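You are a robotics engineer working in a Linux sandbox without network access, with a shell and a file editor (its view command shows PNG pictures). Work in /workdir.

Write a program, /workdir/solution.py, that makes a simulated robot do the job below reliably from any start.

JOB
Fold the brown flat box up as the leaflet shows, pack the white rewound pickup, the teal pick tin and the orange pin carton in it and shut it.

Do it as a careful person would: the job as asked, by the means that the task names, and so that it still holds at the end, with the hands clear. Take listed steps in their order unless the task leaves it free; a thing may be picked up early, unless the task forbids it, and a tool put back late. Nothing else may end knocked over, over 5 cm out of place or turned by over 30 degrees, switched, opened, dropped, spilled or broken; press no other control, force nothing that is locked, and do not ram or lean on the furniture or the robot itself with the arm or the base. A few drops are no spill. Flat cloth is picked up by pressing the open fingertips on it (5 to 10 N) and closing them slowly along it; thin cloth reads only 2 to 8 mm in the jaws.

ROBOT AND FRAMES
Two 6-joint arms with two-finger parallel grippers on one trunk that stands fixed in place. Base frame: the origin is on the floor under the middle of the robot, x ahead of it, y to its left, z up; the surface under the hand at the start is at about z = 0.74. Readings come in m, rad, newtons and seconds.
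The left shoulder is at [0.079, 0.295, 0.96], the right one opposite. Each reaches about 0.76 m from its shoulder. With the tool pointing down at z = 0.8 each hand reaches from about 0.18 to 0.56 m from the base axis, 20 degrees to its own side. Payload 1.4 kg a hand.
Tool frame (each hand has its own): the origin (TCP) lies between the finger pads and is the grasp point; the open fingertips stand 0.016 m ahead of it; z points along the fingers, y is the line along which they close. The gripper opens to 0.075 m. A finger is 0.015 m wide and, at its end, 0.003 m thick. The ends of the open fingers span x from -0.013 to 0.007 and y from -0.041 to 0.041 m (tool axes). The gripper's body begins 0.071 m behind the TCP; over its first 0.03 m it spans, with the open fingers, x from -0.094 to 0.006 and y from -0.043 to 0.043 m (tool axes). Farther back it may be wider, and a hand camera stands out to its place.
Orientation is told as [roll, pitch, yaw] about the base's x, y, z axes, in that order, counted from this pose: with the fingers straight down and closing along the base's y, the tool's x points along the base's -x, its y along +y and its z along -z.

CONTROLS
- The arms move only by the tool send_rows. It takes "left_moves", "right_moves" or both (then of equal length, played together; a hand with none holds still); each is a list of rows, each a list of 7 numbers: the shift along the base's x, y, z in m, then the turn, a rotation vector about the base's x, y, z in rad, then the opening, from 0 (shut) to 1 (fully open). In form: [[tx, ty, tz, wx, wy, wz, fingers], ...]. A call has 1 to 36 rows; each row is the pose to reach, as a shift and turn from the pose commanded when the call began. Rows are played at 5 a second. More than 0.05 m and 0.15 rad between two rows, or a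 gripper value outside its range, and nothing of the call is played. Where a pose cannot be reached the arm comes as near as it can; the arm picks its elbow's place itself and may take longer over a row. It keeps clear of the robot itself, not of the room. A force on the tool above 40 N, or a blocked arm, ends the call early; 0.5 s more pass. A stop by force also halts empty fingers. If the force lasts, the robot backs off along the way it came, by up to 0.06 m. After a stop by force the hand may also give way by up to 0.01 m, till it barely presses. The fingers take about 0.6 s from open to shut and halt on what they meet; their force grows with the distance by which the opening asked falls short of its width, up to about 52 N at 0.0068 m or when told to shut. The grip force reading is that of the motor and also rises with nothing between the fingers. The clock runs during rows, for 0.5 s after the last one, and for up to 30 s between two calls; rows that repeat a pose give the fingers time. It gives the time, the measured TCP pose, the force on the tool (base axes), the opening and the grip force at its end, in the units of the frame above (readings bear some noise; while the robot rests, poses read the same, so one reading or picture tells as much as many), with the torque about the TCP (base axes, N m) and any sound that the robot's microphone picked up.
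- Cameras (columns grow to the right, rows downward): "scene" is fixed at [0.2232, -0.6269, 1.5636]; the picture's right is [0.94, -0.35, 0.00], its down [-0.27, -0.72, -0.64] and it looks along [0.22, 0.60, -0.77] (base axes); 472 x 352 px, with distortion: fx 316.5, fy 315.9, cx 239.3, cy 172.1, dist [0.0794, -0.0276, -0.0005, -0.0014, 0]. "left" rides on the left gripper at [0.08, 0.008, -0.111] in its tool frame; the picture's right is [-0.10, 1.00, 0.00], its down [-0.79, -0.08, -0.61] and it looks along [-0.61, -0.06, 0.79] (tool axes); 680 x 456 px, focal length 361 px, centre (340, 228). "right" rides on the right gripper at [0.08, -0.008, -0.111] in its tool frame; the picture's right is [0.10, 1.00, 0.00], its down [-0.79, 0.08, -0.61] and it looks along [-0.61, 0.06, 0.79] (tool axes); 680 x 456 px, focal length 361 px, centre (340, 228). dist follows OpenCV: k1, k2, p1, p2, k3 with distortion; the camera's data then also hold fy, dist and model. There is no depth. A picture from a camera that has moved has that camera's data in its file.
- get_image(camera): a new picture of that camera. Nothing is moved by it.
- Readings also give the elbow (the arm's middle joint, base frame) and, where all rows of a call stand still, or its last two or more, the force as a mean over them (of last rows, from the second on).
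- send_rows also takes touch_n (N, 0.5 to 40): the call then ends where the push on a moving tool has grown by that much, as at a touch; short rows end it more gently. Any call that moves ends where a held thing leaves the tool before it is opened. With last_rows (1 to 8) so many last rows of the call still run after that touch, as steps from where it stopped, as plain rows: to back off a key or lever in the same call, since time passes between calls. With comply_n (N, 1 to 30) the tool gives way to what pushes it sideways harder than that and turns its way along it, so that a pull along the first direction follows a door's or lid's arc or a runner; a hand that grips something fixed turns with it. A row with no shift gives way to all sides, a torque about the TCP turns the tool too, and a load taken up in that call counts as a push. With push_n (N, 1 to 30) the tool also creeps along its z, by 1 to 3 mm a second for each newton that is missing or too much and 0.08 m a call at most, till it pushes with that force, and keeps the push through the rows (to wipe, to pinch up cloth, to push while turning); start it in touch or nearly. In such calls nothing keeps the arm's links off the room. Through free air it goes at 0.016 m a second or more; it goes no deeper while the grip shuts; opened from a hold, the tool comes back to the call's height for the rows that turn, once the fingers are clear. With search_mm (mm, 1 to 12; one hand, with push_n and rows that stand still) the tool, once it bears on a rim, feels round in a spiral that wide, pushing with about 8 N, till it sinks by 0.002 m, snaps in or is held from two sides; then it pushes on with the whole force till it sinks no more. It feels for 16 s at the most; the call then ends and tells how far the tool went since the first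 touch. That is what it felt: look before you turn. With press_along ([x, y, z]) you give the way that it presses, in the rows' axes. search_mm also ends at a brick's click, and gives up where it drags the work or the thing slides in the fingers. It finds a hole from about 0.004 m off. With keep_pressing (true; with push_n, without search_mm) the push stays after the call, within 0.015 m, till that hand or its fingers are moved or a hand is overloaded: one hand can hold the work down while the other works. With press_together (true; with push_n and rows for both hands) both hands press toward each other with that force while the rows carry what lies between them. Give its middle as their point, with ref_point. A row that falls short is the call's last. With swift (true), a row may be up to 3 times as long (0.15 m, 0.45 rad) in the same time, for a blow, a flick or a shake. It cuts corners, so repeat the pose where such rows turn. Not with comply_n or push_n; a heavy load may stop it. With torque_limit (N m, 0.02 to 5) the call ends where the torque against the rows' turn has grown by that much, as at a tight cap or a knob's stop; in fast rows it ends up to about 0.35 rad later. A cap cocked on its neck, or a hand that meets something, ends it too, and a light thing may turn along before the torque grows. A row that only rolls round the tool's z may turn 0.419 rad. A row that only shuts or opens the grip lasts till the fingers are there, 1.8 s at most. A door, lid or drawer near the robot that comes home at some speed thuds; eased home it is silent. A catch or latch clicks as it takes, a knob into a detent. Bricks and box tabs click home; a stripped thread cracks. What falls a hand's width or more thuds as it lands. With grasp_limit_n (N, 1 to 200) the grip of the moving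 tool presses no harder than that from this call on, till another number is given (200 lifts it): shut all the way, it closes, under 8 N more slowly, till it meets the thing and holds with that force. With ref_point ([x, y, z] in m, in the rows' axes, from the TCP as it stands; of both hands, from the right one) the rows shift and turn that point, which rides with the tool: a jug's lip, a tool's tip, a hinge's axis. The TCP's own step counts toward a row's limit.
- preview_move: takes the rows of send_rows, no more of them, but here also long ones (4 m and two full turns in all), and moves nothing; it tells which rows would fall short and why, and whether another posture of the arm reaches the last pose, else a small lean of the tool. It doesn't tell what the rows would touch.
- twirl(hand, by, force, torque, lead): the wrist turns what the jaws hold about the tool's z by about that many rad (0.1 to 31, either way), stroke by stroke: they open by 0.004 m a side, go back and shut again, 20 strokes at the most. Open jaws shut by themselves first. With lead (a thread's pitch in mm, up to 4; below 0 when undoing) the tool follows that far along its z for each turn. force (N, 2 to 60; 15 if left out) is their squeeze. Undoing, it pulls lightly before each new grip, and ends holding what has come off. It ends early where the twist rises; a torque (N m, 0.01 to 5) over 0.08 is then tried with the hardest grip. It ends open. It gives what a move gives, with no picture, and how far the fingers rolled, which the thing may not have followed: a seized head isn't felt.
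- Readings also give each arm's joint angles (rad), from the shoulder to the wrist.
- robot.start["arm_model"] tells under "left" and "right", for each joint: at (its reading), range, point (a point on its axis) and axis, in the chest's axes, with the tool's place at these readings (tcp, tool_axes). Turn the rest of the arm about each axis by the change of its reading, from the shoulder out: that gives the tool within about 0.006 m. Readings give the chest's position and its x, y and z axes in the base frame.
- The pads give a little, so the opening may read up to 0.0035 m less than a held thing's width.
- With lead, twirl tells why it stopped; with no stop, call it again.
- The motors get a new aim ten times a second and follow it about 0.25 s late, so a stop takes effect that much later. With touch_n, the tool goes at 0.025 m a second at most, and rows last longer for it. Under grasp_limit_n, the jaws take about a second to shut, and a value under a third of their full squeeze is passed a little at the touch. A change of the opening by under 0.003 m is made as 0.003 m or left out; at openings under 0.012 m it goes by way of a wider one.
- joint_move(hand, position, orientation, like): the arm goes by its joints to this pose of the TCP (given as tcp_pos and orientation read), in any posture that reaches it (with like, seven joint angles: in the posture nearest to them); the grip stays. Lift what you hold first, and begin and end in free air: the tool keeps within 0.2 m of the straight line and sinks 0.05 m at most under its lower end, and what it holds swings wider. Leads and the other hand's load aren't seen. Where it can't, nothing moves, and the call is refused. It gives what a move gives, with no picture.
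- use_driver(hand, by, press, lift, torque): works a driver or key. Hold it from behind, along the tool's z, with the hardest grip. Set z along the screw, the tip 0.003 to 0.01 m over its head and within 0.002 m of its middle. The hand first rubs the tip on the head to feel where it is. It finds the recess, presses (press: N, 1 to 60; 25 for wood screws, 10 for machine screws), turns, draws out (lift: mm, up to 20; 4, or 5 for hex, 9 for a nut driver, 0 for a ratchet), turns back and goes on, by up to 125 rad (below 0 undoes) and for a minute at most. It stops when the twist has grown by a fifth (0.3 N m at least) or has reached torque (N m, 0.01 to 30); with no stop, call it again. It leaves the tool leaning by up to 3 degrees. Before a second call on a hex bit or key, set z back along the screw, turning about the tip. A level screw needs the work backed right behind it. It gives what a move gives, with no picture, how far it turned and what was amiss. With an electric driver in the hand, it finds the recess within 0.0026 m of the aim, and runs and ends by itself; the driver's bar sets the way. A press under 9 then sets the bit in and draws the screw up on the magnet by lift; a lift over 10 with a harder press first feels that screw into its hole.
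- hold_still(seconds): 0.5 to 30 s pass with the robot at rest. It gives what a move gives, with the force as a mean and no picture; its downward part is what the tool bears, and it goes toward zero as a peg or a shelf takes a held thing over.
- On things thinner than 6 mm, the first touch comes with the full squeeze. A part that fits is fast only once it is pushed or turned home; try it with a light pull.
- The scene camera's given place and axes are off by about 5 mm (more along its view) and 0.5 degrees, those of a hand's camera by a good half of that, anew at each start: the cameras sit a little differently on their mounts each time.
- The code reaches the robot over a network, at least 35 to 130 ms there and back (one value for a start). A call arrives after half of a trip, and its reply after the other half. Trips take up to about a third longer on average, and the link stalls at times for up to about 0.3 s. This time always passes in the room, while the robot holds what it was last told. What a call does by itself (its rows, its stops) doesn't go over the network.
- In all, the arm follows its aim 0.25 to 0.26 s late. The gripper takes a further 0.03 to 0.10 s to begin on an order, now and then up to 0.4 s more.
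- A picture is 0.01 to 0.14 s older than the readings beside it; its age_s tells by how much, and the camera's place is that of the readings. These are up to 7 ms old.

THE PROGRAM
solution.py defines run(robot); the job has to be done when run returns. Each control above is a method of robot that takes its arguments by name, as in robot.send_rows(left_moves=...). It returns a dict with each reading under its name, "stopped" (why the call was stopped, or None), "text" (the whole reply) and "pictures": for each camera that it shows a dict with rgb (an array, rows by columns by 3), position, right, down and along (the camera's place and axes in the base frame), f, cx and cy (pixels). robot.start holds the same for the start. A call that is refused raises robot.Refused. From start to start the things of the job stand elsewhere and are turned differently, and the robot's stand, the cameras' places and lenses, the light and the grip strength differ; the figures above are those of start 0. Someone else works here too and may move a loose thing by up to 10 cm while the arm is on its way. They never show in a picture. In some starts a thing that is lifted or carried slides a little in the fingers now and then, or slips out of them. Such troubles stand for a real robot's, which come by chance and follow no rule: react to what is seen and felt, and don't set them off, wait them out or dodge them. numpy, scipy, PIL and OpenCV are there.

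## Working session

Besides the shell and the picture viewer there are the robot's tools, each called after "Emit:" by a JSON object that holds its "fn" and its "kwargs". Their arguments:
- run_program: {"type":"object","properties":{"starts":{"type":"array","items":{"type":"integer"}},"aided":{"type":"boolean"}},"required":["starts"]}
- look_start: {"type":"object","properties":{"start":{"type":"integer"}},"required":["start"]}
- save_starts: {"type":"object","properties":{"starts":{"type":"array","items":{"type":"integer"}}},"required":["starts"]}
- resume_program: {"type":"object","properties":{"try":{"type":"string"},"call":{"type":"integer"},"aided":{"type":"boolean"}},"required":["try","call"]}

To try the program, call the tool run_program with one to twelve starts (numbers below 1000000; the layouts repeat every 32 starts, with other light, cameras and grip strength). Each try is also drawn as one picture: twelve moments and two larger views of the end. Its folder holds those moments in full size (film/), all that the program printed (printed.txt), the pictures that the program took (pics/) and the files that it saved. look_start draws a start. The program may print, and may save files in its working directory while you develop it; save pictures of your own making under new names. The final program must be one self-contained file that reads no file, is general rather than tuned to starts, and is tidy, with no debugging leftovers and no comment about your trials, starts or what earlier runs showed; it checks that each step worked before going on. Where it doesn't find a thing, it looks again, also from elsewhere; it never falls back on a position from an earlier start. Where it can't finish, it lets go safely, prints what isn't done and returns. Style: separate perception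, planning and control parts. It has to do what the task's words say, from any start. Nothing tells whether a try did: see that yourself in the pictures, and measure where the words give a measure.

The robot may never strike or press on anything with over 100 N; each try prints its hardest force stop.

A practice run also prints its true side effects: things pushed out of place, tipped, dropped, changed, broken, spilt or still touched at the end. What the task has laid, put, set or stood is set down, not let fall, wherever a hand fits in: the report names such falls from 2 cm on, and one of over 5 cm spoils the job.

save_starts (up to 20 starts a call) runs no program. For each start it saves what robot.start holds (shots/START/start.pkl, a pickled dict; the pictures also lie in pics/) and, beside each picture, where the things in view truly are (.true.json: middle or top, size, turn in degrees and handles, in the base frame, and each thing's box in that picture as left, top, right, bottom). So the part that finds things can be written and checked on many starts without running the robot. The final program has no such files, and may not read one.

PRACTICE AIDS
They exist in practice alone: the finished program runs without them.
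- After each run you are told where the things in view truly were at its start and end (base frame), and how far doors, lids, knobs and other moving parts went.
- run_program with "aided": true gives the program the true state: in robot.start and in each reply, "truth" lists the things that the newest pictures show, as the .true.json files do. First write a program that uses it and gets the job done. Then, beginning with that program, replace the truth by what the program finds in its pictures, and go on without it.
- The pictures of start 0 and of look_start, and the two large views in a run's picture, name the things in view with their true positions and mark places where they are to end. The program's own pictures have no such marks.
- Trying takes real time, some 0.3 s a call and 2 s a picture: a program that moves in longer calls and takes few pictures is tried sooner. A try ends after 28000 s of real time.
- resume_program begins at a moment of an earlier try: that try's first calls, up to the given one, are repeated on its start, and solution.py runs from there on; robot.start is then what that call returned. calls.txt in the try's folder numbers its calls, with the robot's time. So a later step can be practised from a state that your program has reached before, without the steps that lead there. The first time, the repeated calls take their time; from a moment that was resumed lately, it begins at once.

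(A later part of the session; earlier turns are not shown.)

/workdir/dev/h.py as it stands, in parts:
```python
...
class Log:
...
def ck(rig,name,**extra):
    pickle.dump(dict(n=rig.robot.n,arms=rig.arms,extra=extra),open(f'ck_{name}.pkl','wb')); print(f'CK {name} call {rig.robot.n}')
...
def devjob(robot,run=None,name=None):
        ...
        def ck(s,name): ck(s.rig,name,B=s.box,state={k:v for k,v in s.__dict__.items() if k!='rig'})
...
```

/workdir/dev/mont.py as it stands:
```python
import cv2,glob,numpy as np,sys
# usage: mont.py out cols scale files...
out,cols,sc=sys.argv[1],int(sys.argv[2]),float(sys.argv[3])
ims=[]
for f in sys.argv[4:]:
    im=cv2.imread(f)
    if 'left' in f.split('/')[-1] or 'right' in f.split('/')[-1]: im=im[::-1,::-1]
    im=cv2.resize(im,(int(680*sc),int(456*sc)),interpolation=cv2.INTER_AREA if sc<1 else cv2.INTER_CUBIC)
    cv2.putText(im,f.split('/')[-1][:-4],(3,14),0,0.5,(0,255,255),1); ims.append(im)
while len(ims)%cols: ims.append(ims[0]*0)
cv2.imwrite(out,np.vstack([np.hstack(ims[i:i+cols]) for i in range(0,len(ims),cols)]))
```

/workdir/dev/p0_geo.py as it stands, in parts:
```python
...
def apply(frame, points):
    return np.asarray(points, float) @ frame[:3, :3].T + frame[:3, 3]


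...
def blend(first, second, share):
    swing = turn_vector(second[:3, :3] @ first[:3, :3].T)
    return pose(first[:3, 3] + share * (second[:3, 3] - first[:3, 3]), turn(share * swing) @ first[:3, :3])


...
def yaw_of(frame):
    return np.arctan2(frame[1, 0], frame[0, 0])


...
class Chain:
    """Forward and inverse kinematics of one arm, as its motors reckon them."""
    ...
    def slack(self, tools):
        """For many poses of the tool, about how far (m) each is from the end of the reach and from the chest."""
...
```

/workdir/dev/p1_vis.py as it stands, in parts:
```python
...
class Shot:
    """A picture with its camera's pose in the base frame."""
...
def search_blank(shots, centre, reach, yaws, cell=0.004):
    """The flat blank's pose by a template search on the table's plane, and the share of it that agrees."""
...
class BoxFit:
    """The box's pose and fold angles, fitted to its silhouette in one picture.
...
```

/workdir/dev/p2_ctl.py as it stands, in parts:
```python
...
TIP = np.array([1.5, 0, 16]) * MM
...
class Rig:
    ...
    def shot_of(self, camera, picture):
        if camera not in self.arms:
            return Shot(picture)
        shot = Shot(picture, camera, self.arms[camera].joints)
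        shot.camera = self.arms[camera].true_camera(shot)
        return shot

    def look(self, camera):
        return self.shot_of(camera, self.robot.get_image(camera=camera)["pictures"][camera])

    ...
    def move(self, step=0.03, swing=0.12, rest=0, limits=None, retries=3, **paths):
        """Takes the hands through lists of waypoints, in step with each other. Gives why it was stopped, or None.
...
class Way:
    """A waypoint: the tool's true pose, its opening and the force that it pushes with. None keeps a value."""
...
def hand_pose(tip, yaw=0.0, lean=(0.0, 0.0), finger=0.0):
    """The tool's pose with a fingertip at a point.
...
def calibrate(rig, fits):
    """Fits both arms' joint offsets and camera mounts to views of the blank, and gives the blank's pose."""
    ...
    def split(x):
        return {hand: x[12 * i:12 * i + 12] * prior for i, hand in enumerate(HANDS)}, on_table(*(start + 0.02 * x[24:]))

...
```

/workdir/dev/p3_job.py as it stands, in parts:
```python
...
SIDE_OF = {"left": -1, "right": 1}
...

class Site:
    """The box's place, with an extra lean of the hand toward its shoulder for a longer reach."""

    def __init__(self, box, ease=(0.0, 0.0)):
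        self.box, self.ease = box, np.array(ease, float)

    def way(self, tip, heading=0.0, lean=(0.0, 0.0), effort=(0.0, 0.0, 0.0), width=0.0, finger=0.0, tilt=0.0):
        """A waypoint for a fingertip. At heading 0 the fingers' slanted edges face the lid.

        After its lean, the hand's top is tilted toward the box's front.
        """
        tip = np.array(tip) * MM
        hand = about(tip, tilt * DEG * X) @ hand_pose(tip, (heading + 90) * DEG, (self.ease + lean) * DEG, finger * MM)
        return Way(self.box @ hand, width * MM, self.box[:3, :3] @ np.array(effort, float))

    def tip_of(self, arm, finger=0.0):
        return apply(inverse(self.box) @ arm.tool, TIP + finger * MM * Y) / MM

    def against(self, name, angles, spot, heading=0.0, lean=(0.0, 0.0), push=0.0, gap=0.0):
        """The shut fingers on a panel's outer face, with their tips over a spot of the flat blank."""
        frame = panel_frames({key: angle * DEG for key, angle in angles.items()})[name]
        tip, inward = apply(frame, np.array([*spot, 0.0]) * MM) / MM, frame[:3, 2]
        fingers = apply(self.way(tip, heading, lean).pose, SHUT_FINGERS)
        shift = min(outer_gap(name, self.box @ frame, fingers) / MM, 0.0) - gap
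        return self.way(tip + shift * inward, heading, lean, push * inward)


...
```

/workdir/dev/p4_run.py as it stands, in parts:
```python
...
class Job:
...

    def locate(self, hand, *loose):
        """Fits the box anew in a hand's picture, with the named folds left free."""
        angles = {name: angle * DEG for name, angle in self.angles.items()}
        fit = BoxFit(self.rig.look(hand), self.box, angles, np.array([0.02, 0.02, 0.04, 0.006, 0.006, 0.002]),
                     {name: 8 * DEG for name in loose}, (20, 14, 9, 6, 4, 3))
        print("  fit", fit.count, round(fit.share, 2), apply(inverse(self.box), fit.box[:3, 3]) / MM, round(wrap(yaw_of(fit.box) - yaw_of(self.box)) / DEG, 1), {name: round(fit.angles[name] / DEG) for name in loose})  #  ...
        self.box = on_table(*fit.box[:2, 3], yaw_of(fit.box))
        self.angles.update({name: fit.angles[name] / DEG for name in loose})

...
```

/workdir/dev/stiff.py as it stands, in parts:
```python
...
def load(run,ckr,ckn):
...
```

```bash
cd /workdir; python3 - <<'E'
s=open('dev/p3_job.py').read()
s=s.replace('''class Site:
''','''def parked(hand):
    side = SIDE_OF[hand]
    return Way(hand_pose((0.29, -side * 0.32, 0.94), side * 0.3), 0.0)


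def within_reach(chain, view, resort):
    """The pose nearest to a view, on the way to a comfortable one, that the arm reaches."""
    poses = [blend(view, resort, share) for share in np.arange(0, 1.01, 0.05)]
    return poses[int(np.argmax(chain.slack(np.array(poses)) > 0.015))]


def survey_views(chain, hand, centre):
    """Views of the blank and of the table round it, in postures that differ in every joint."""
    out = -SIDE_OF[hand]
    x, y = np.clip(centre[0], 0.35, 0.47), centre[1]
    views = [hand_pose((x - 0.07, y + out * 0.03, 0.92)),
             hand_pose((x - 0.06, y + out * 0.03, 0.87), -out * 0.3, (-0.35, 0)),
             hand_pose((x - 0.04, y - out * 0.04, 0.87), out * 0.7, (0, out * 0.3)),
             hand_pose((x - 0.03, y + out * 0.10, 0.89), -out * 0.9, (0, out * 0.15)),
             hand_pose((x - 0.10, y + out * 0.19, 0.92), -out * 0.1, (0.3, 0))]
    return [Way(within_reach(chain, view, hand_pose((0.33, out * 0.2, 0.9))), 0.0) for view in views]


class Site:
''',1)
open('dev/p3_job.py','w').write(s)
s=open('dev/p4_run.py').read()
s=s.replace('''    def locate(self''','''    def survey(self):
        """Finds the blank, and from close views of it how each arm's true pose differs from its readings."""
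        rig, yaws = self.rig, np.arange(0, 360, 5) * DEG
        shots = [rig.shot_of(camera, picture) for camera, picture in rig.robot.start["pictures"].items()]
        rig.move(**{hand: [parked(hand)] for hand in HANDS}, step=0.045)
        guess, _ = search_blank(shots, (0.4, 0.03), 0.26, yaws, 0.006)
        fits = []
        for hand in HANDS:
            for view in survey_views(rig.arms[hand].chain, hand, guess[:2, 3]):
                rig.move(**{hand: [view]}, step=0.04, rest=1)
                shot = rig.look(hand)
                if fits:
                    seen, _ = search_blank([shot], guess[:2, 3], 0.05, yaw_of(guess) + np.arange(-12, 13, 2) * DEG)
                else:
                    guess = seen = search_blank([shot], guess[:2, 3], 0.14, yaws, 0.006)[0]
                fits.append(BoxFit(shot, seen, {}, np.r_[[0.06] * 3, [0.02] * 3], spans=(20, 14, 9, 6, 4, 3)))
            rig.move(**{hand: [parked(hand)]}, step=0.04)
        self.box, misfits = calibrate(rig, fits)
        print("fits", [(fit.count, round(fit.share, 2)) for fit in fits], misfits, self.box[:2, 3] / MM, yaw_of(self.box) / DEG)  # DEV

    def locate(self''',1)
open('dev/p4_run.py','w').write(s)
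E
cat > solution.py <<'E'
import sys; sys.path.insert(0,'/workdir/dev')
from h import *
@main
def run(robot):
    j=devjob(robot); j.survey(); j.ck('cal')
E
python3 - <<'E'
import sys; sys.path.insert(0,'/workdir/dev')
from h import *
from p3_job import *
L=pickle.load(open('tmp/layouts.pkl','rb'))
for k in (2,8,27,4):
    st=pickle.load(open(f'shots/{k}/start.pkl','rb'))
    for h in HANDS:
        c=Chain(st,h); print(k,h,c.slack(parked(h).pose).round(3),[(apply(v.pose,TIP)*1000).round().tolist() for v in survey_views(c,h,L[k]['brown flat box']['centre'])])
E
```

```text
2 left 0.042 [[400.0, 92.0, 920.0], [410.0, 92.0, 870.0], [430.0, 22.0, 870.0], [440.0, 162.0, 890.0], [356.0, 234.0, 913.0]]
2 right 0.042 [[379.0, -38.0, 914.0], [410.0, 32.0, 870.0], [420.0, 72.0, 873.0], [435.0, -46.0, 890.0], [354.0, -157.0, 912.0]]
8 left 0.042 [[280.0, 168.0, 920.0], [290.0, 168.0, 870.0], [310.0, 98.0, 870.0], [320.0, 238.0, 890.0], [250.0, 328.0, 920.0]]
8 right 0.042 [[290.0, 46.0, 916.0], [290.0, 108.0, 870.0], [310.0, 178.0, 870.0], [320.0, 38.0, 890.0], [254.0, -59.0, 919.0]]
27 left 0.042 [[376.0, 32.0, 913.0], [410.0, -59.0, 870.0], [410.0, -63.0, 876.0], [424.0, 39.0, 891.0], [354.0, 141.0, 912.0]]
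27 right 0.042 [[400.0, -119.0, 920.0], [410.0, -119.0, 870.0], [430.0, -49.0, 870.0], [440.0, -189.0, 890.0], [358.0, -255.0, 914.0]]
4 left 0.042 [[280.0, 174.0, 920.0], [290.0, 174.0, 870.0], [310.0, 104.0, 870.0], [320.0, 244.0, 890.0], [250.0, 334.0, 920.0]]
4 right 0.042 [[290.0, 51.0, 916.0], [290.0, 114.0, 870.0], [310.0, 184.0, 870.0], [320.0, 44.0, 890.0], [258.0, -61.0, 918.0]]
```

Emit:
{"fn": "run_program", "kwargs": {"starts": [0,1,2,3,4,5,6,7], "aided": true}}

```text
start 0: the program ran to its end; ended at 36 s after 23 calls; force stops 0; side effects: none; picture: runs/056_start0/film.png
truly, at the start (base frame, m): brown flat box middle [0.477, 0.103, 0.741], turned -76.0 degrees; white rewound pickup middle [0.553, 0.323, 0.749], turned 48.0 degrees; brown flat box inside top [0.478, 0.104, 0.743], turned -76.0 degrees; teal pick tin middle [0.643, -0.079, 0.748], turned -15.0 degrees; orange pin carton middle [0.522, -0.093, 0.748], turned 164.0 degrees; black amplifier knob middle [0.4, -0.43, 0.749], turned -105.0 degrees; black amplifier knob middle [0.4, -0.37, 0.749], turned -130.0 degrees; brown flat box left front ear middle [0.37, 0.198, 0.741], turned to -0.0 degrees (shut 90.0, open 0.0); valve amplifier middle [0.55, -0.49, 0.796], turned -90.0 degrees; rectifier valve middle [0.458, -0.281, 0.794], turned -55.0 degrees; brown flat box left side middle [0.448, 0.218, 0.741], turned to 0.0 degrees (shut 90.0, open 0.0); brown flat box inner wall middle [0.353, 0.072, 0.741], turned to -0.0 degrees (shut 90.0, open 0.0); brown flat box wall top middle [0.377, 0.078, 0.741], turned to -0.0 degrees (shut 90.0, open 0.0); brown flat box front wall middle [0.401, 0.084, 0.741], turned to -0.0 degrees (shut 90.0, open 0.0); power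 valve middle [0.52, -0.281, 0.788], turned -70.0 degrees; brown flat box left back ear middle [0.523, 0.237, 0.741], turned to 0.0 degrees (shut 90.0, open 0.0)
truly, at the end (base frame, m): brown flat box middle [0.477, 0.103, 0.741], turned -76.0 degrees; white rewound pickup middle [0.553, 0.323, 0.749], turned 48.0 degrees; brown flat box inside top [0.478, 0.104, 0.743], turned -76.0 degrees; teal pick tin middle [0.643, -0.079, 0.748], turned -15.0 degrees; orange pin carton middle [0.522, -0.093, 0.748], turned 164.0 degrees; rectifier valve middle [0.458, -0.281, 0.794], turned -55.0 degrees; black amplifier knob middle [0.4, -0.37, 0.749], turned -130.0 degrees; brown flat box left front ear middle [0.37, 0.198, 0.741], turned to -0.0 degrees (shut 90.0, open 0.0); black amplifier knob middle [0.4, -0.43, 0.749], turned -105.0 degrees; small valve middle [0.458, -0.229, 0.778], turned -90.0 degrees; brown flat box left side middle [0.448, 0.218, 0.741], turned to 0.0 degrees (shut 90.0, open 0.0); power valve middle [0.52, -0.281, 0.788], turned -70.0 degrees; white power lead middle [0.366, 0.5, 0.742]; small valve middle [0.52, -0.229, 0.778], turned -90.0 degrees; valve block middle [0.52, -0.255, 0.749], turned -90.0 degrees; white power plug middle [0.477, 0.476, 0.745], turned 90.0 degrees
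truly, parts that move: brown flat box left front ear turns from 90 (shut) to 0 (open) degrees: -0 at the start, -0 to -0 on the way, -0 at the end; brown flat box left side turns from 90 (shut) to 0 (open) degrees: 0 at the start, 0 to 0 on the way, 0 at the end; brown flat box inner wall turns from 90 (shut) to 0 (open) degrees: -0 at the start, -0 to -0 on the way, -0 at the end; brown flat box wall top turns from 90 (shut) to 0 (open) degrees: -0 at the start, -0 to -0 on the way, -0 at the end; brown flat box front wall turns from 90 (shut) to 0 (open) degrees: -0 at the start, -0 to -0 on the way, -0 at the end; brown flat box left back ear turns from 90 (shut) to 0 (open) degrees: 0 at the start, 0 to 0 on the way, 0 at the end; brown flat box back wall turns from 90 (shut) to 0 (open) degrees: -0 at the start, -0 to -0 on the way, -0 at the end; brown flat box right front ear turns from 90 (shut) to 0 (open) degrees: -0 at the start, -0 to -0 on the way, -0 at the end
fits [(203, 0.98), (224, 1.0), (195, 0.96), (246, 0.98), (174, 0.93), (234, 1.0), (201, 1.11), (205, 0.97), (239, 0.99), (182, 0.95)] [0.5 0.9 0.6 0.9 3.  0.7 0.5 2.  1.6 1.1] [483.8 104.8] -75.95123214670647
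CK cal call 23

start 1: the program ran to its end; ended at 37 s after 23 calls; force stops 0; side effects: none; picture: runs/056_start1/film.png
truly, at the start (base frame, m): brown flat box middle [0.384, 0.104, 0.741], turned 84.0 degrees; white rewound pickup middle [0.479, 0.301, 0.749], turned 19.0 degrees; brown flat box inside top [0.382, 0.104, 0.743], turned 84.0 degrees; teal pick tin middle [0.436, -0.117, 0.748], turned 3.0 degrees; orange pin carton middle [0.578, -0.157, 0.748], turned 166.0 degrees; brown flat box right back ear middle [0.319, 0.23, 0.741], turned to 0.0 degrees (shut 90.0, open 0.0); brown flat box right side middle [0.397, 0.222, 0.741], turned to -0.0 degrees (shut 90.0, open 0.0); brown flat box back wall middle [0.306, 0.112, 0.741], turned to -0.0 degrees (shut 90.0, open 0.0); brown flat box right lid wing middle [0.243, 0.227, 0.741], turned to 0.0 degrees (shut 90.0, open 0.0); brown flat box right front ear middle [0.476, 0.213, 0.741], turned to -0.0 degrees (shut 90.0, open 0.0); brown flat box lid middle [0.234, 0.12, 0.741], turned to -0.0 degrees (shut 90.0, open 0.0); brown flat box front wall middle [0.462, 0.096, 0.741], turned to -0.0 degrees (shut 90.0, open 0.0); black amplifier knob middle [0.35, -0.42, 0.749], turned -130.0 degrees; rectifier valve middle [0.408, -0.331, 0.794], turned -55.0 degrees; black amplifier knob middle [0.35, -0.48, 0.749], turned -105.0 degrees; brown flat box wall top middle [0.487, 0.093, 0.741], turned to 0.0 degrees (shut 90.0, open 0.0)
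truly, at the end (base frame, m): brown flat box middle [0.384, 0.104, 0.741], turned 84.0 degrees; white rewound pickup middle [0.479, 0.301, 0.749], turned 19.0 degrees; brown flat box inside top [0.382, 0.104, 0.743], turned 84.0 degrees; teal pick tin middle [0.436, -0.117, 0.748], turned 3.0 degrees; orange pin carton middle [0.578, -0.157, 0.748], turned 166.0 degrees; rectifier valve middle [0.408, -0.331, 0.794], turned -55.0 degrees; small valve middle [0.408, -0.279, 0.778], turned -90.0 degrees; brown flat box right back ear middle [0.319, 0.23, 0.741], turned to 0.0 degrees (shut 90.0, open 0.0); black amplifier knob middle [0.35, -0.42, 0.749], turned -130.0 degrees; brown flat box right lid wing middle [0.243, 0.227, 0.741], turned to 0.0 degrees (shut 90.0, open 0.0); power valve middle [0.47, -0.331, 0.788], turned -70.0 degrees; white power lead middle [0.316, 0.45, 0.742]; small valve middle [0.47, -0.279, 0.778], turned -90.0 degrees; brown flat box right side middle [0.397, 0.222, 0.741], turned to -0.0 degrees (shut 90.0, open 0.0); black amplifier knob middle [0.35, -0.48, 0.749], turned -105.0 degrees; valve block middle [0.47, -0.305, 0.749], turned -90.0 degrees
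truly, parts that move: brown flat box right back ear turns from 90 (shut) to 0 (open) degrees: 0 at the start, 0 to 0 on the way, 0 at the end; brown flat box right side turns from 90 (shut) to 0 (open) degrees: -0 at the start, -0 to -0 on the way, -0 at the end; brown flat box back wall turns from 90 (shut) to 0 (open) degrees: -0 at the start, -0 to -0 on the way, -0 at the end; brown flat box right lid wing turns from 90 (shut) to 0 (open) degrees: 0 at the start, 0 to 0 on the way, 0 at the end; brown flat box right front ear turns from 90 (shut) to 0 (open) degrees: -0 at the start, -0 to -0 on the way, -0 at the end; brown flat box lid turns from 90 (shut) to 0 (open) degrees: -0 at the start, -0 to -0 on the way, -0 at the end; brown flat box front wall turns from 90 (shut) to 0 (open) degrees: -0 at the start, -0 to -0 on the way, -0 at the end; brown flat box wall top turns from 90 (shut) to 0 (open) degrees: 0 at the start, 0 to 0 on the way, 0 at the end
fits [(165, 0.75), (147, 0.79), (154, 0.71), (181, 0.94), (145, 0.51), (195, 0.85), (150, 0.81), (145, 0.68), (191, 0.98), (180, 0.75)] [1.  0.9 1.5 1.5 2.2 0.5 0.9 1.1 1.8 1.5] [383.4 111.7] 84.4801220971579
CK cal call 23

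start 2: the program ran to its end; ended at 38 s after 23 calls; force stops 0; side effects: none; picture: runs/056_start2/film.png
truly, at the start (base frame, m): brown flat box middle [0.487, 0.062, 0.741], turned -58.0 degrees; white rewound pickup middle [0.493, 0.268, 0.749], turned 23.0 degrees; brown flat box inside top [0.488, 0.063, 0.743], turned -58.0 degrees; teal pick tin middle [0.634, -0.083, 0.748], turned -106.0 degrees; orange pin carton middle [0.503, -0.204, 0.748], turned 25.0 degrees; brown flat box left side middle [0.423, 0.161, 0.741], turned to 0.0 degrees (shut 90.0, open 0.0); brown flat box left front ear middle [0.356, 0.118, 0.741], turned to -0.0 degrees (shut 90.0, open 0.0); brown flat box inner wall middle [0.379, -0.007, 0.741], turned to -0.0 degrees (shut 90.0, open 0.0); brown flat box left back ear middle [0.489, 0.203, 0.741], turned to 0.0 degrees (shut 90.0, open 0.0); brown flat box wall top middle [0.399, 0.006, 0.741], turned to -0.0 degrees (shut 90.0, open 0.0); brown flat box front wall middle [0.42, 0.02, 0.741], turned to -0.0 degrees (shut 90.0, open 0.0); brown flat box right front ear middle [0.482, -0.081, 0.741], turned to -0.0 degrees (shut 90.0, open 0.0); brown flat box left lid wing middle [0.559, 0.235, 0.741], turned to 0.0 degrees (shut 90.0, open 0.0); small valve middle [0.458, -0.279, 0.778], turned -90.0 degrees; brown flat box back wall middle [0.553, 0.104, 0.741], turned to -0.0 degrees (shut 90.0, open 0.0); brown flat box right side middle [0.55, -0.038, 0.741], turned to 0.0 degrees (shut 90.0, open 0.0)
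truly, at the end (base frame, m): brown flat box middle [0.487, 0.062, 0.741], turned -58.0 degrees; white rewound pickup middle [0.493, 0.268, 0.749], turned 23.0 degrees; brown flat box inside top [0.488, 0.063, 0.743], turned -58.0 degrees; teal pick tin middle [0.634, -0.083, 0.748], turned -106.0 degrees; orange pin carton middle [0.503, -0.204, 0.748], turned 25.0 degrees; rectifier valve middle [0.458, -0.331, 0.794], turned -55.0 degrees; small valve middle [0.458, -0.279, 0.778], turned -90.0 degrees; black amplifier knob middle [0.4, -0.42, 0.749], turned -130.0 degrees; white power lead middle [0.366, 0.45, 0.742]; power valve middle [0.52, -0.331, 0.788], turned -70.0 degrees; black amplifier knob middle [0.4, -0.48, 0.749], turned -105.0 degrees; brown flat box left side middle [0.423, 0.161, 0.741], turned to 0.0 degrees (shut 90.0, open 0.0); brown flat box left front ear middle [0.356, 0.118, 0.741], turned to -0.0 degrees (shut 90.0, open 0.0); white power plug middle [0.477, 0.426, 0.745], turned 90.0 degrees; valve block middle [0.52, -0.305, 0.749], turned -90.0 degrees; brown flat box left back ear middle [0.489, 0.203, 0.741], turned to 0.0 degrees (shut 90.0, open 0.0)
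truly, parts that move: brown flat box left side turns from 90 (shut) to 0 (open) degrees: 0 at the start, 0 to 0 on the way, 0 at the end; brown flat box left front ear turns from 90 (shut) to 0 (open) degrees: -0 at the start, -0 to -0 on the way, -0 at the end; brown flat box inner wall turns from 90 (shut) to 0 (open) degrees: -0 at the start, -0 to -0 on the way, -0 at the end; brown flat box left back ear turns from 90 (shut) to 0 (open) degrees: 0 at the start, 0 to 0 on the way, 0 at the end; brown flat box wall top turns from 90 (shut) to 0 (open) degrees: -0 at the start, -0 to -0 on the way, -0 at the end; brown flat box front wall turns from 90 (shut) to 0 (open) degrees: -0 at the start, -0 to -0 on the way, -0 at the end; brown flat box right front ear turns from 90 (shut) to 0 (open) degrees: -0 at the start, -0 to -0 on the way, -0 at the end; brown flat box left lid wing turns from 90 (shut) to 0 (open) degrees: 0 at the start, 0 to 0 on the way, 0 at the end
fits [(221, 0.82), (238, 1.0), (195, 0.82), (236, 0.98), (170, 0.79), (241, 0.8), (205, 1.0), (234, 0.83), (227, 0.91), (200, 0.7)] [0.6 0.7 1.  1.  1.6 0.6 1.1 1.2 2.  1.9] [486.1  65.5] -57.21464480852055
CK cal call 23

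start 3: the program ran to its end; ended at 39 s after 23 calls; force stops 0; side effects: none; picture: runs/056_start3/film.png
truly, at the start (base frame, m): brown flat box middle [0.379, -0.007, 0.741], turned -126.0 degrees; white rewound pickup middle [0.543, 0.232, 0.749], turned -48.0 degrees; brown flat box inside top [0.38, -0.008, 0.743], turned -126.0 degrees; teal pick tin middle [0.59, -0.22, 0.748], turned 158.0 degrees; orange pin carton middle [0.387, -0.249, 0.748], turned -114.0 degrees; small valve middle [0.408, -0.329, 0.778], turned -90.0 degrees; brown flat box right back ear middle [0.371, -0.148, 0.741], turned to 0.0 degrees (shut 90.0, open 0.0); rectifier valve middle [0.408, -0.381, 0.794], turned -55.0 degrees; brown flat box right lid wing middle [0.438, -0.185, 0.741], turned to 0.0 degrees (shut 90.0, open 0.0); brown flat box right side middle [0.308, -0.102, 0.741], turned to 0.0 degrees (shut 90.0, open 0.0); small valve middle [0.47, -0.329, 0.778], turned -90.0 degrees; brown flat box inner wall middle [0.276, 0.069, 0.741], turned to -0.0 degrees (shut 90.0, open 0.0); brown flat box wall top middle [0.296, 0.054, 0.741], turned to -0.0 degrees (shut 90.0, open 0.0); brown flat box front wall middle [0.316, 0.039, 0.741], turned to -0.0 degrees (shut 90.0, open 0.0); power valve middle [0.47, -0.381, 0.788], turned -70.0 degrees; brown flat box right front ear middle [0.244, -0.054, 0.741], turned to -0.0 degrees (shut 90.0, open 0.0)
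truly, at the end (base frame, m): brown flat box middle [0.379, -0.007, 0.741], turned -126.0 degrees; white rewound pickup middle [0.543, 0.232, 0.749], turned -48.0 degrees; brown flat box inside top [0.38, -0.008, 0.743], turned -126.0 degrees; teal pick tin middle [0.59, -0.22, 0.748], turned 158.0 degrees; orange pin carton middle [0.387, -0.249, 0.748], turned -114.0 degrees; rectifier valve middle [0.408, -0.381, 0.794], turned -55.0 degrees; small valve middle [0.408, -0.329, 0.778], turned -90.0 degrees; white power lead middle [0.316, 0.4, 0.742]; small valve middle [0.47, -0.329, 0.778], turned -90.0 degrees; power valve middle [0.47, -0.381, 0.788], turned -70.0 degrees; white power plug middle [0.427, 0.376, 0.745], turned 90.0 degrees; black amplifier knob middle [0.35, -0.47, 0.749], turned -130.0 degrees; white power plug middle [0.427, 0.424, 0.745], turned 90.0 degrees; valve block middle [0.47, -0.355, 0.749], turned -90.0 degrees; yellow patch lead middle [0.306, 0.51, 0.743]; brown flat box right back ear middle [0.371, -0.148, 0.741], turned to 0.0 degrees (shut 90.0, open 0.0)
truly, parts that move: brown flat box right back ear turns from 90 (shut) to 0 (open) degrees: 0 at the start, 0 to 0 on the way, 0 at the end; brown flat box right lid wing turns from 90 (shut) to 0 (open) degrees: 0 at the start, 0 to 0 on the way, 0 at the end; brown flat box right side turns from 90 (shut) to 0 (open) degrees: 0 at the start, 0 to 0 on the way, 0 at the end; brown flat box inner wall turns from 90 (shut) to 0 (open) degrees: -0 at the start, -0 to -0 on the way, -0 at the end; brown flat box wall top turns from 90 (shut) to 0 (open) degrees: -0 at the start, -0 to -0 on the way, -0 at the end; brown flat box front wall turns from 90 (shut) to 0 (open) degrees: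 -0 at the start, -0 to -0 on the way, -0 at the end; brown flat box right front ear turns from 90 (shut) to 0 (open) degrees: -0 at the start, -0 to -0 on the way, -0 at the end; brown flat box left front ear turns from 90 (shut) to 0 (open) degrees: -0 at the start, -0 to -0 on the way, -0 at the end
fits [(215, 0.84), (209, 1.0), (249, 0.83), (221, 0.81), (212, 0.7), (215, 0.89), (239, 0.97), (198, 0.77), (220, 0.96), (165, 0.65)] [1.3 0.2 0.4 0.8 1.3 0.4 0.8 0.9 0.9 1.5] [384.7 -10.6] -127.15001391542954
CK cal call 23

start 4: the program ran to its end; ended at 38 s after 23 calls; force stops 0; side effects: none; picture: runs/056_start4/film.png
truly, at the start (base frame, m): brown flat box middle [0.339, 0.144, 0.741], turned -118.0 degrees; white rewound pickup middle [0.441, 0.35, 0.749], turned 154.0 degrees; brown flat box inside top [0.34, 0.143, 0.743], turned -118.0 degrees; teal pick tin middle [0.478, -0.133, 0.748], turned -8.0 degrees; orange pin carton middle [0.375, -0.131, 0.748], turned 67.0 degrees; black amplifier knob middle [0.3, -0.43, 0.749], turned -105.0 degrees; black amplifier knob middle [0.3, -0.37, 0.749], turned -130.0 degrees; rectifier valve middle [0.358, -0.281, 0.794], turned -55.0 degrees; brown flat box front wall middle [0.27, 0.181, 0.741], turned to -0.0 degrees (shut 90.0, open 0.0); brown flat box left side middle [0.394, 0.248, 0.741], turned to 0.0 degrees (shut 90.0, open 0.0); brown flat box left front ear middle [0.324, 0.285, 0.741], turned to -0.0 degrees (shut 90.0, open 0.0); brown flat box wall top middle [0.248, 0.192, 0.741], turned to -0.0 degrees (shut 90.0, open 0.0); brown flat box inner wall middle [0.226, 0.204, 0.741], turned to -0.0 degrees (shut 90.0, open 0.0); brown flat box back wall middle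 [0.407, 0.106, 0.741], turned to -0.0 degrees (shut 90.0, open 0.0); power valve middle [0.42, -0.281, 0.788], turned -70.0 degrees; brown flat box left back ear middle [0.463, 0.211, 0.741], turned to 0.0 degrees (shut 90.0, open 0.0)
truly, at the end (base frame, m): brown flat box middle [0.339, 0.144, 0.741], turned -118.0 degrees; white rewound pickup middle [0.441, 0.35, 0.749], turned 154.0 degrees; brown flat box inside top [0.34, 0.143, 0.743], turned -118.0 degrees; teal pick tin middle [0.478, -0.133, 0.748], turned -8.0 degrees; orange pin carton middle [0.375, -0.131, 0.748], turned 67.0 degrees; rectifier valve middle [0.358, -0.281, 0.794], turned -55.0 degrees; small valve middle [0.358, -0.229, 0.778], turned -90.0 degrees; black amplifier knob middle [0.3, -0.37, 0.749], turned -130.0 degrees; power valve middle [0.42, -0.281, 0.788], turned -70.0 degrees; brown flat box left front ear middle [0.324, 0.285, 0.741], turned to -0.0 degrees (shut 90.0, open 0.0); small valve middle [0.42, -0.229, 0.778], turned -90.0 degrees; black amplifier knob middle [0.3, -0.43, 0.749], turned -105.0 degrees; brown flat box left side middle [0.394, 0.248, 0.741], turned to 0.0 degrees (shut 90.0, open 0.0); brown flat box inner wall middle [0.226, 0.204, 0.741], turned to -0.0 degrees (shut 90.0, open 0.0); valve block middle [0.42, -0.255, 0.749], turned -90.0 degrees; brown flat box wall top middle [0.248, 0.192, 0.741], turned to -0.0 degrees (shut 90.0, open 0.0)
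truly, parts that move: brown flat box front wall turns from 90 (shut) to 0 (open) degrees: -0 at the start, -0 to -0 on the way, -0 at the end; brown flat box left side turns from 90 (shut) to 0 (open) degrees: 0 at the start, 0 to 0 on the way, 0 at the end; brown flat box left front ear turns from 90 (shut) to 0 (open) degrees: -0 at the start, -0 to -0 on the way, -0 at the end; brown flat box wall top turns from 90 (shut) to 0 (open) degrees: -0 at the start, -0 to -0 on the way, -0 at the end; brown flat box inner wall turns from 90 (shut) to 0 (open) degrees: -0 at the start, -0 to -0 on the way, -0 at the end; brown flat box back wall turns from 90 (shut) to 0 (open) degrees: -0 at the start, -0 to -0 on the way, -0 at the end; brown flat box left back ear turns from 90 (shut) to 0 (open) degrees: 0 at the start, 0 to 0 on the way, 0 at the end; brown flat box right front ear turns from 90 (shut) to 0 (open) degrees: -0 at the start, -0 to -0 on the way, -0 at the end
fits [(198, 0.99), (194, 1.04), (221, 0.88), (194, 0.92), (193, 0.87), (190, 0.97), (205, 0.96), (181, 0.94), (244, 0.96), (161, 0.88)] [1.6 0.6 1.5 1.5 2.3 0.9 0.9 1.7 1.3 1.4] [335.6 141.8] -118.89334313281988
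CK cal call 23

start 5: the program ran to its end; ended at 38 s after 23 calls; force stops 0; side effects: none; picture: runs/056_start5/film.png
truly, at the start (base frame, m): brown flat box middle [0.324, -0.026, 0.741], turned -91.0 degrees; white rewound pickup middle [0.569, 0.209, 0.749], turned -136.0 degrees; brown flat box inside top [0.326, -0.026, 0.743], turned -91.0 degrees; teal pick tin middle [0.393, -0.236, 0.748], turned 18.0 degrees; orange pin carton middle [0.564, -0.277, 0.748], turned 88.0 degrees; brown flat box left side middle [0.326, 0.092, 0.741], turned to 0.0 degrees (shut 90.0, open 0.0); small valve middle [0.358, -0.329, 0.778], turned -90.0 degrees; brown flat box right side middle [0.322, -0.144, 0.741], turned to 0.0 degrees (shut 90.0, open 0.0); brown flat box left front ear middle [0.246, 0.093, 0.741], turned to -0.0 degrees (shut 90.0, open 0.0); brown flat box right back ear middle [0.4, -0.145, 0.741], turned to 0.0 degrees (shut 90.0, open 0.0); brown flat box left back ear middle [0.404, 0.09, 0.741], turned to 0.0 degrees (shut 90.0, open 0.0); small valve middle [0.42, -0.329, 0.778], turned -90.0 degrees; brown flat box right front ear middle [0.242, -0.143, 0.741], turned to -0.0 degrees (shut 90.0, open 0.0); rectifier valve middle [0.358, -0.381, 0.794], turned -55.0 degrees; brown flat box front wall middle [0.246, -0.025, 0.741], turned to -0.0 degrees (shut 90.0, open 0.0); brown flat box back wall middle [0.403, -0.027, 0.741], turned to -0.0 degrees (shut 90.0, open 0.0)
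truly, at the end (base frame, m): brown flat box middle [0.324, -0.026, 0.741], turned -91.0 degrees; white rewound pickup middle [0.569, 0.209, 0.749], turned -136.0 degrees; brown flat box inside top [0.326, -0.026, 0.743], turned -91.0 degrees; teal pick tin middle [0.393, -0.236, 0.748], turned 18.0 degrees; orange pin carton middle [0.564, -0.277, 0.748], turned 88.0 degrees; rectifier valve middle [0.358, -0.381, 0.794], turned -55.0 degrees; small valve middle [0.358, -0.329, 0.778], turned -90.0 degrees; small valve middle [0.42, -0.329, 0.778], turned -90.0 degrees; power valve middle [0.42, -0.381, 0.788], turned -70.0 degrees; white power lead middle [0.266, 0.4, 0.742]; white power plug middle [0.377, 0.376, 0.745], turned 90.0 degrees; valve block middle [0.42, -0.355, 0.749], turned -90.0 degrees; white power plug middle [0.377, 0.424, 0.745], turned 90.0 degrees; black amplifier knob middle [0.3, -0.47, 0.749], turned -130.0 degrees; small valve middle [0.482, -0.329, 0.778], turned -90.0 degrees; power valve middle [0.482, -0.381, 0.788], turned -120.0 degrees
truly, parts that move: brown flat box left side turns from 90 (shut) to 0 (open) degrees: 0 at the start, 0 to 0 on the way, 0 at the end; brown flat box right side turns from 90 (shut) to 0 (open) degrees: 0 at the start, 0 to 0 on the way, 0 at the end; brown flat box left front ear turns from 90 (shut) to 0 (open) degrees: -0 at the start, -0 to -0 on the way, -0 at the end; brown flat box right back ear turns from 90 (shut) to 0 (open) degrees: 0 at the start, 0 to 0 on the way, 0 at the end; brown flat box left back ear turns from 90 (shut) to 0 (open) degrees: 0 at the start, 0 to 0 on the way, 0 at the end; brown flat box right front ear turns from 90 (shut) to 0 (open) degrees: -0 at the start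, -0 to -0 on the way, -0 at the end; brown flat box front wall turns from 90 (shut) to 0 (open) degrees: -0 at the start, -0 to -0 on the way, -0 at the end; brown flat box back wall turns from 90 (shut) to 0 (open) degrees: -0 at the start, -0 to -0 on the way, -0 at the end
fits [(192, 0.82), (182, 0.95), (176, 0.72), (208, 0.81), (197, 0.7), (189, 0.79), (186, 1.03), (192, 0.76), (210, 0.92), (198, 0.69)] [1.  0.9 1.  1.3 2.2 0.3 0.8 0.9 1.2 1.8] [322.9 -30.9] -92.7073190530835
CK cal call 23

start 6: the program ran to its end; ended at 38 s after 23 calls; force stops 0; side effects: none; picture: runs/056_start6/film.png
truly, at the start (base frame, m): brown flat box middle [0.363, -0.029, 0.741], turned -103.0 degrees; white rewound pickup middle [0.523, 0.245, 0.749], turned 160.0 degrees; brown flat box inside top [0.365, -0.029, 0.743], turned -103.0 degrees; teal pick tin middle [0.52, -0.24, 0.748], turned -76.0 degrees; orange pin carton middle [0.382, -0.236, 0.748], turned -143.0 degrees; brown flat box left front ear middle [0.312, 0.105, 0.741], turned to -0.0 degrees (shut 90.0, open 0.0); small valve middle [0.408, -0.329, 0.778], turned -90.0 degrees; brown flat box left side middle [0.39, 0.086, 0.741], turned to 0.0 degrees (shut 90.0, open 0.0); rectifier valve middle [0.408, -0.381, 0.794], turned -55.0 degrees; brown flat box front wall middle [0.287, -0.011, 0.741], turned to -0.0 degrees (shut 90.0, open 0.0); brown flat box wall top middle [0.263, -0.005, 0.741], turned to -0.0 degrees (shut 90.0, open 0.0); small valve middle [0.47, -0.329, 0.778], turned -90.0 degrees; brown flat box inner wall middle [0.239, 0.001, 0.741], turned to -0.0 degrees (shut 90.0, open 0.0); power valve middle [0.47, -0.381, 0.788], turned -70.0 degrees;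 brown flat box left back ear middle [0.466, 0.068, 0.741], turned to 0.0 degrees (shut 90.0, open 0.0); brown flat box right back ear middle [0.411, -0.161, 0.741], turned to 0.0 degrees (shut 90.0, open 0.0)
truly, at the end (base frame, m): brown flat box middle [0.363, -0.029, 0.741], turned -103.0 degrees; white rewound pickup middle [0.523, 0.245, 0.749], turned 160.0 degrees; brown flat box inside top [0.365, -0.029, 0.743], turned -103.0 degrees; teal pick tin middle [0.52, -0.24, 0.748], turned -76.0 degrees; orange pin carton middle [0.382, -0.236, 0.748], turned -143.0 degrees; rectifier valve middle [0.408, -0.381, 0.794], turned -55.0 degrees; small valve middle [0.408, -0.329, 0.778], turned -90.0 degrees; white power lead middle [0.316, 0.4, 0.742]; small valve middle [0.47, -0.329, 0.778], turned -90.0 degrees; power valve middle [0.47, -0.381, 0.788], turned -70.0 degrees; white power plug middle [0.427, 0.376, 0.745], turned 90.0 degrees; black amplifier knob middle [0.35, -0.47, 0.749], turned -130.0 degrees; valve block middle [0.47, -0.355, 0.749], turned -90.0 degrees; white power plug middle [0.427, 0.424, 0.745], turned 90.0 degrees; brown flat box right side middle [0.336, -0.144, 0.741], turned to 0.0 degrees (shut 90.0, open 0.0); yellow patch lead middle [0.306, 0.51, 0.743]
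truly, parts that move: brown flat box left front ear turns from 90 (shut) to 0 (open) degrees: -0 at the start, -0 to -0 on the way, -0 at the end; brown flat box left side turns from 90 (shut) to 0 (open) degrees: 0 at the start, 0 to 0 on the way, 0 at the end; brown flat box front wall turns from 90 (shut) to 0 (open) degrees: -0 at the start, -0 to -0 on the way, -0 at the end; brown flat box wall top turns from 90 (shut) to 0 (open) degrees: -0 at the start, -0 to -0 on the way, -0 at the end; brown flat box inner wall turns from 90 (shut) to 0 (open) degrees: -0 at the start, -0 to -0 on the way, -0 at the end; brown flat box left back ear turns from 90 (shut) to 0 (open) degrees: 0 at the start, 0 to 0 on the way, 0 at the end; brown flat box right back ear turns from 90 (shut) to 0 (open) degrees: 0 at the start, 0 to 0 on the way, 0 at the end; brown flat box right side turns from 90 (shut) to 0 (open) degrees: 0 at the start, 0 to 0 on the way, 0 at the end
fits [(210, 0.79), (198, 1.08), (213, 0.74), (224, 0.97), (191, 0.69), (195, 0.8), (205, 1.01), (183, 0.73), (240, 0.98), (194, 0.74)] [0.8 1.3 1.7 2.1 1.5 1.  1.6 0.9 1.4 1.4] [357.6 -38.8] -104.52621385375211
CK cal call 23

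start 7: the program ran to its end; ended at 37 s after 23 calls; force stops 0; side effects: none; picture: runs/056_start7/film.png
truly, at the start (base frame, m): brown flat box middle [0.442, 0.103, 0.741], turned -105.0 degrees; white rewound pickup middle [0.482, 0.312, 0.749], turned -31.0 degrees; brown flat box inside top [0.443, 0.103, 0.743], turned -105.0 degrees; teal pick tin middle [0.621, -0.131, 0.748], turned -155.0 degrees; orange pin carton middle [0.358, -0.076, 0.748], turned -146.0 degrees; brown flat box wall top middle [0.342, 0.13, 0.741], turned to -0.0 degrees (shut 90.0, open 0.0); brown flat box front wall middle [0.366, 0.123, 0.741], turned to -0.0 degrees (shut 90.0, open 0.0); brown flat box inner wall middle [0.318, 0.136, 0.741], turned to -0.0 degrees (shut 90.0, open 0.0); brown flat box left front ear middle [0.394, 0.238, 0.741], turned to -0.0 degrees (shut 90.0, open 0.0); brown flat box left side middle [0.472, 0.218, 0.741], turned to 0.0 degrees (shut 90.0, open 0.0); brown flat box right front ear middle [0.334, 0.01, 0.741], turned to -0.0 degrees (shut 90.0, open 0.0); brown flat box right side middle [0.412, -0.011, 0.741], turned to 0.0 degrees (shut 90.0, open 0.0); small valve middle [0.458, -0.229, 0.778], turned -90.0 degrees; brown flat box back wall middle [0.517, 0.083, 0.741], turned to -0.0 degrees (shut 90.0, open 0.0); brown flat box left back ear middle [0.547, 0.198, 0.741], turned to 0.0 degrees (shut 90.0, open 0.0); rectifier valve middle [0.458, -0.281, 0.794], turned -55.0 degrees
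truly, at the end (base frame, m): brown flat box middle [0.442, 0.103, 0.741], turned -105.0 degrees; white rewound pickup middle [0.482, 0.312, 0.749], turned -31.0 degrees; brown flat box inside top [0.443, 0.103, 0.743], turned -105.0 degrees; teal pick tin middle [0.621, -0.131, 0.748], turned -155.0 degrees; orange pin carton middle [0.358, -0.076, 0.748], turned -146.0 degrees; rectifier valve middle [0.458, -0.281, 0.794], turned -55.0 degrees; black amplifier knob middle [0.4, -0.37, 0.749], turned -130.0 degrees; brown flat box left front ear middle [0.394, 0.238, 0.741], turned to -0.0 degrees (shut 90.0, open 0.0); black amplifier knob middle [0.4, -0.43, 0.749], turned -105.0 degrees; brown flat box inner wall middle [0.318, 0.136, 0.741], turned to -0.0 degrees (shut 90.0, open 0.0); white power lead middle [0.366, 0.5, 0.742]; brown flat box wall top middle [0.342, 0.13, 0.741], turned to -0.0 degrees (shut 90.0, open 0.0); brown flat box left side middle [0.472, 0.218, 0.741], turned to 0.0 degrees (shut 90.0, open 0.0); brown flat box front wall middle [0.366, 0.123, 0.741], turned to -0.0 degrees (shut 90.0, open 0.0); valve block middle [0.52, -0.255, 0.749], turned -90.0 degrees; white power plug middle [0.477, 0.476, 0.745], turned 90.0 degrees
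truly, parts that move: brown flat box wall top turns from 90 (shut) to 0 (open) degrees: -0 at the start, -0 to -0 on the way, -0 at the end; brown flat box front wall turns from 90 (shut) to 0 (open) degrees: -0 at the start, -0 to -0 on the way, -0 at the end; brown flat box inner wall turns from 90 (shut) to 0 (open) degrees: -0 at the start, -0 to -0 on the way, -0 at the end; brown flat box left front ear turns from 90 (shut) to 0 (open) degrees: -0 at the start, -0 to -0 on the way, -0 at the end; brown flat box left side turns from 90 (shut) to 0 (open) degrees: 0 at the start, 0 to 0 on the way, 0 at the end; brown flat box right front ear turns from 90 (shut) to 0 (open) degrees: -0 at the start, -0 to -0 on the way, -0 at the end; brown flat box right side turns from 90 (shut) to 0 (open) degrees: 0 at the start, 0 to 0 on the way, 0 at the end; brown flat box back wall turns from 90 (shut) to 0 (open) degrees: -0 at the start, -0 to -0 on the way, -0 at the end
fits [(202, 0.8), (197, 0.98), (212, 0.76), (207, 0.79), (176, 0.68), (189, 0.72), (208, 0.9), (172, 0.69), (225, 0.92), (170, 0.69)] [0.7 0.7 1.  0.9 2.2 1.1 0.9 0.8 1.1 2.5] [437.4 112.7] -103.50525550224422
CK cal call 23
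```

```bash
cd /workdir; ls runs/056_start3/pics | grep png | tr '\n' ' '; python3 dev/mont.py tmp/m.png 4 .5 $(ls runs/056_start3/pics/*.png | grep -v 000_) runs/056_start3/pics/000_left.png runs/056_start3/pics/000_right.png
```

```text
000_left.png 000_right.png 000_scene.png 004_left.png 006_left.png 009_left.png 011_left.png 014_left.png 017_right.png 020_right.png 022_right.png 025_right.png 027_right.png 
```

View /workdir/tmp/m.png

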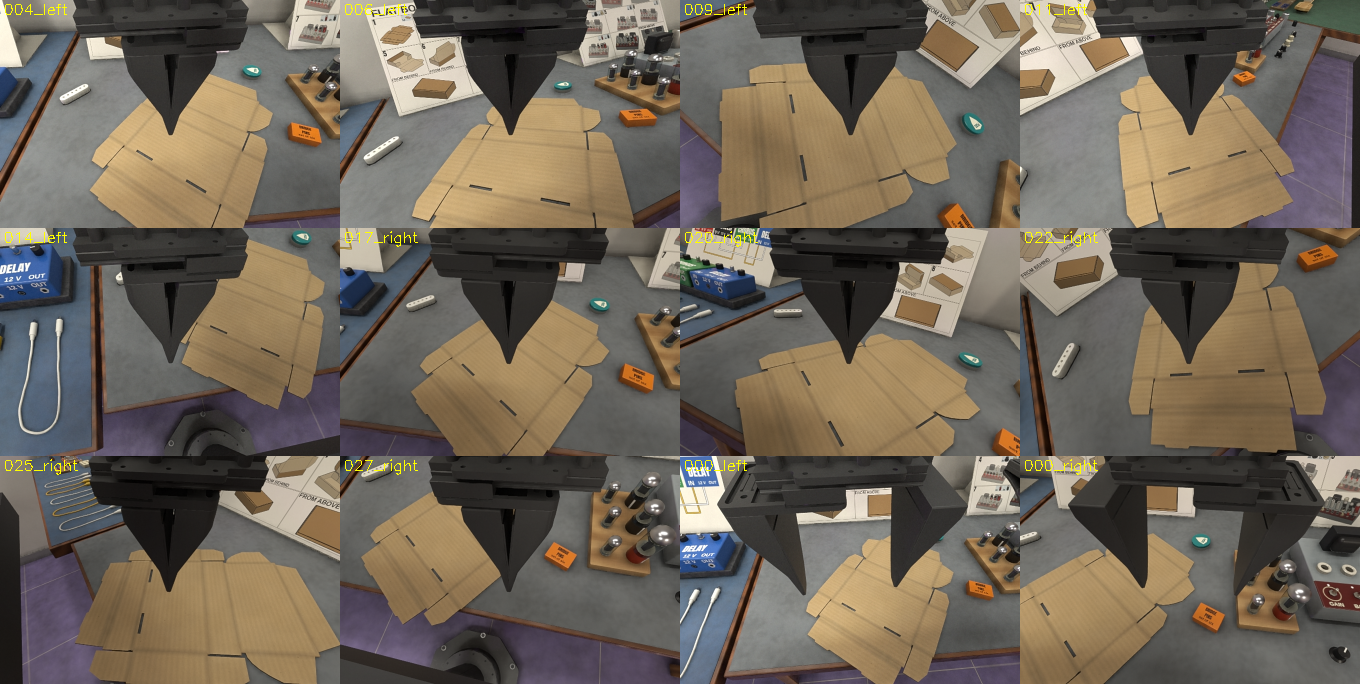

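```bash
cd /workdir; cat > tmp/col2.py <<'E'
import sys; sys.path.insert(0,'/workdir/dev')
from h import *
np.set_printoptions(precision=2)
L=pickle.load(open('tmp/layouts.pkl','rb'))
import json
R={}
for k in range(32):
    st=pickle.load(open(f'shots/{k}/start.pkl','rb'))
    for cam in HANDS:
        s=Shot(st['pictures'][cam])
        grey=(np.abs(s.warmth)<.3)&(np.abs(s.green)<.08)&(s.light>70)&(s.light<175); grey[300:]=False
        ref=np.array([np.median(a[grey]) for a in (s.warmth,s.green,s.light)])
        R.setdefault('mat',[]).append(ref)
        for t in json.load(open(f'shots/{k}/pics/000_{cam}.true.json'))['things']:
            n=t['name'].split()[-1]
            if n in('pickup','tin','carton') and 'box' in t:
                l,tp,r,b=t['box']; sl=np.s_[max(tp,0):b,max(l,0):r]; w,g,li=s.warmth[sl].ravel(),s.green[sl].ravel(),s.light[sl].ravel()
                if len(w)<300: continue
                key={'pickup':li,'tin':-w,'carton':w}[n]; m=(key>np.percentile(key,70))
                R.setdefault(n,[]).append([np.median(w[m])-ref[0],np.median(g[m])-ref[1],np.median(li[m])/ref[2],np.median(li[m])])
for n,v in R.items(): print(n,len(v)); print(np.percentile(v,[0,10,50,90,100],axis=0))
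E
python3 tmp/col2.py; python3 - <<'E'
import cv2,json,glob,numpy as np
ims=[]
for f in sorted(glob.glob('/workdir/shots/*/pics/000_[lr]*.true.json'))[:22]:
    im=cv2.imread(f.replace('.true.json','.png'))
    for t in json.load(open(f))['things']:
        if t['name'].split()[-1] in('pickup','tin','carton') and 'box' in t:
            l,tp,r,b=t['box']; c=((l+r)/2,(tp+b)/2); ims.append(cv2.resize(cv2.getRectSubPix(im,(100,100),c),None,fx=1.3,fy=1.3))
ims=ims[:30]
cv2.imwrite('/workdir/tmp/m.png',np.vstack([np.hstack(ims[i:i+10]) for i in range(0,30,10)]))
E
```

```text
mat 64
[[ -0.19  -0.02  93.83]
 [ -0.08  -0.   105.27]
 [  0.     0.01 121.82]
 [  0.08   0.03 145.97]
 [  0.12   0.04 159.81]]
pickup 41
[[ -0.03  -0.02   1.55 200.77]
 [ -0.    -0.01   1.68 203.64]
 [  0.07   0.     1.9  233.32]
 [  0.08   0.01   2.06 248.1 ]
 [  0.14   0.03   2.16 254.34]]
carton 54
[[  0.28  -0.04   0.49  52.42]
 [  1.02   0.1    0.55  70.69]
 [  1.46   0.2    1.02 120.78]
 [  1.72   0.29   1.21 149.25]
 [  2.1    0.47   1.59 183.7 ]]
tin 53
[[ -0.91   0.18   0.72  78.52]
 [ -0.85   0.34   0.84  96.26]
 [ -0.81   0.41   0.95 113.63]
 [ -0.64   0.44   1.03 140.97]
 [ -0.34   0.46   1.11 156.02]]
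```

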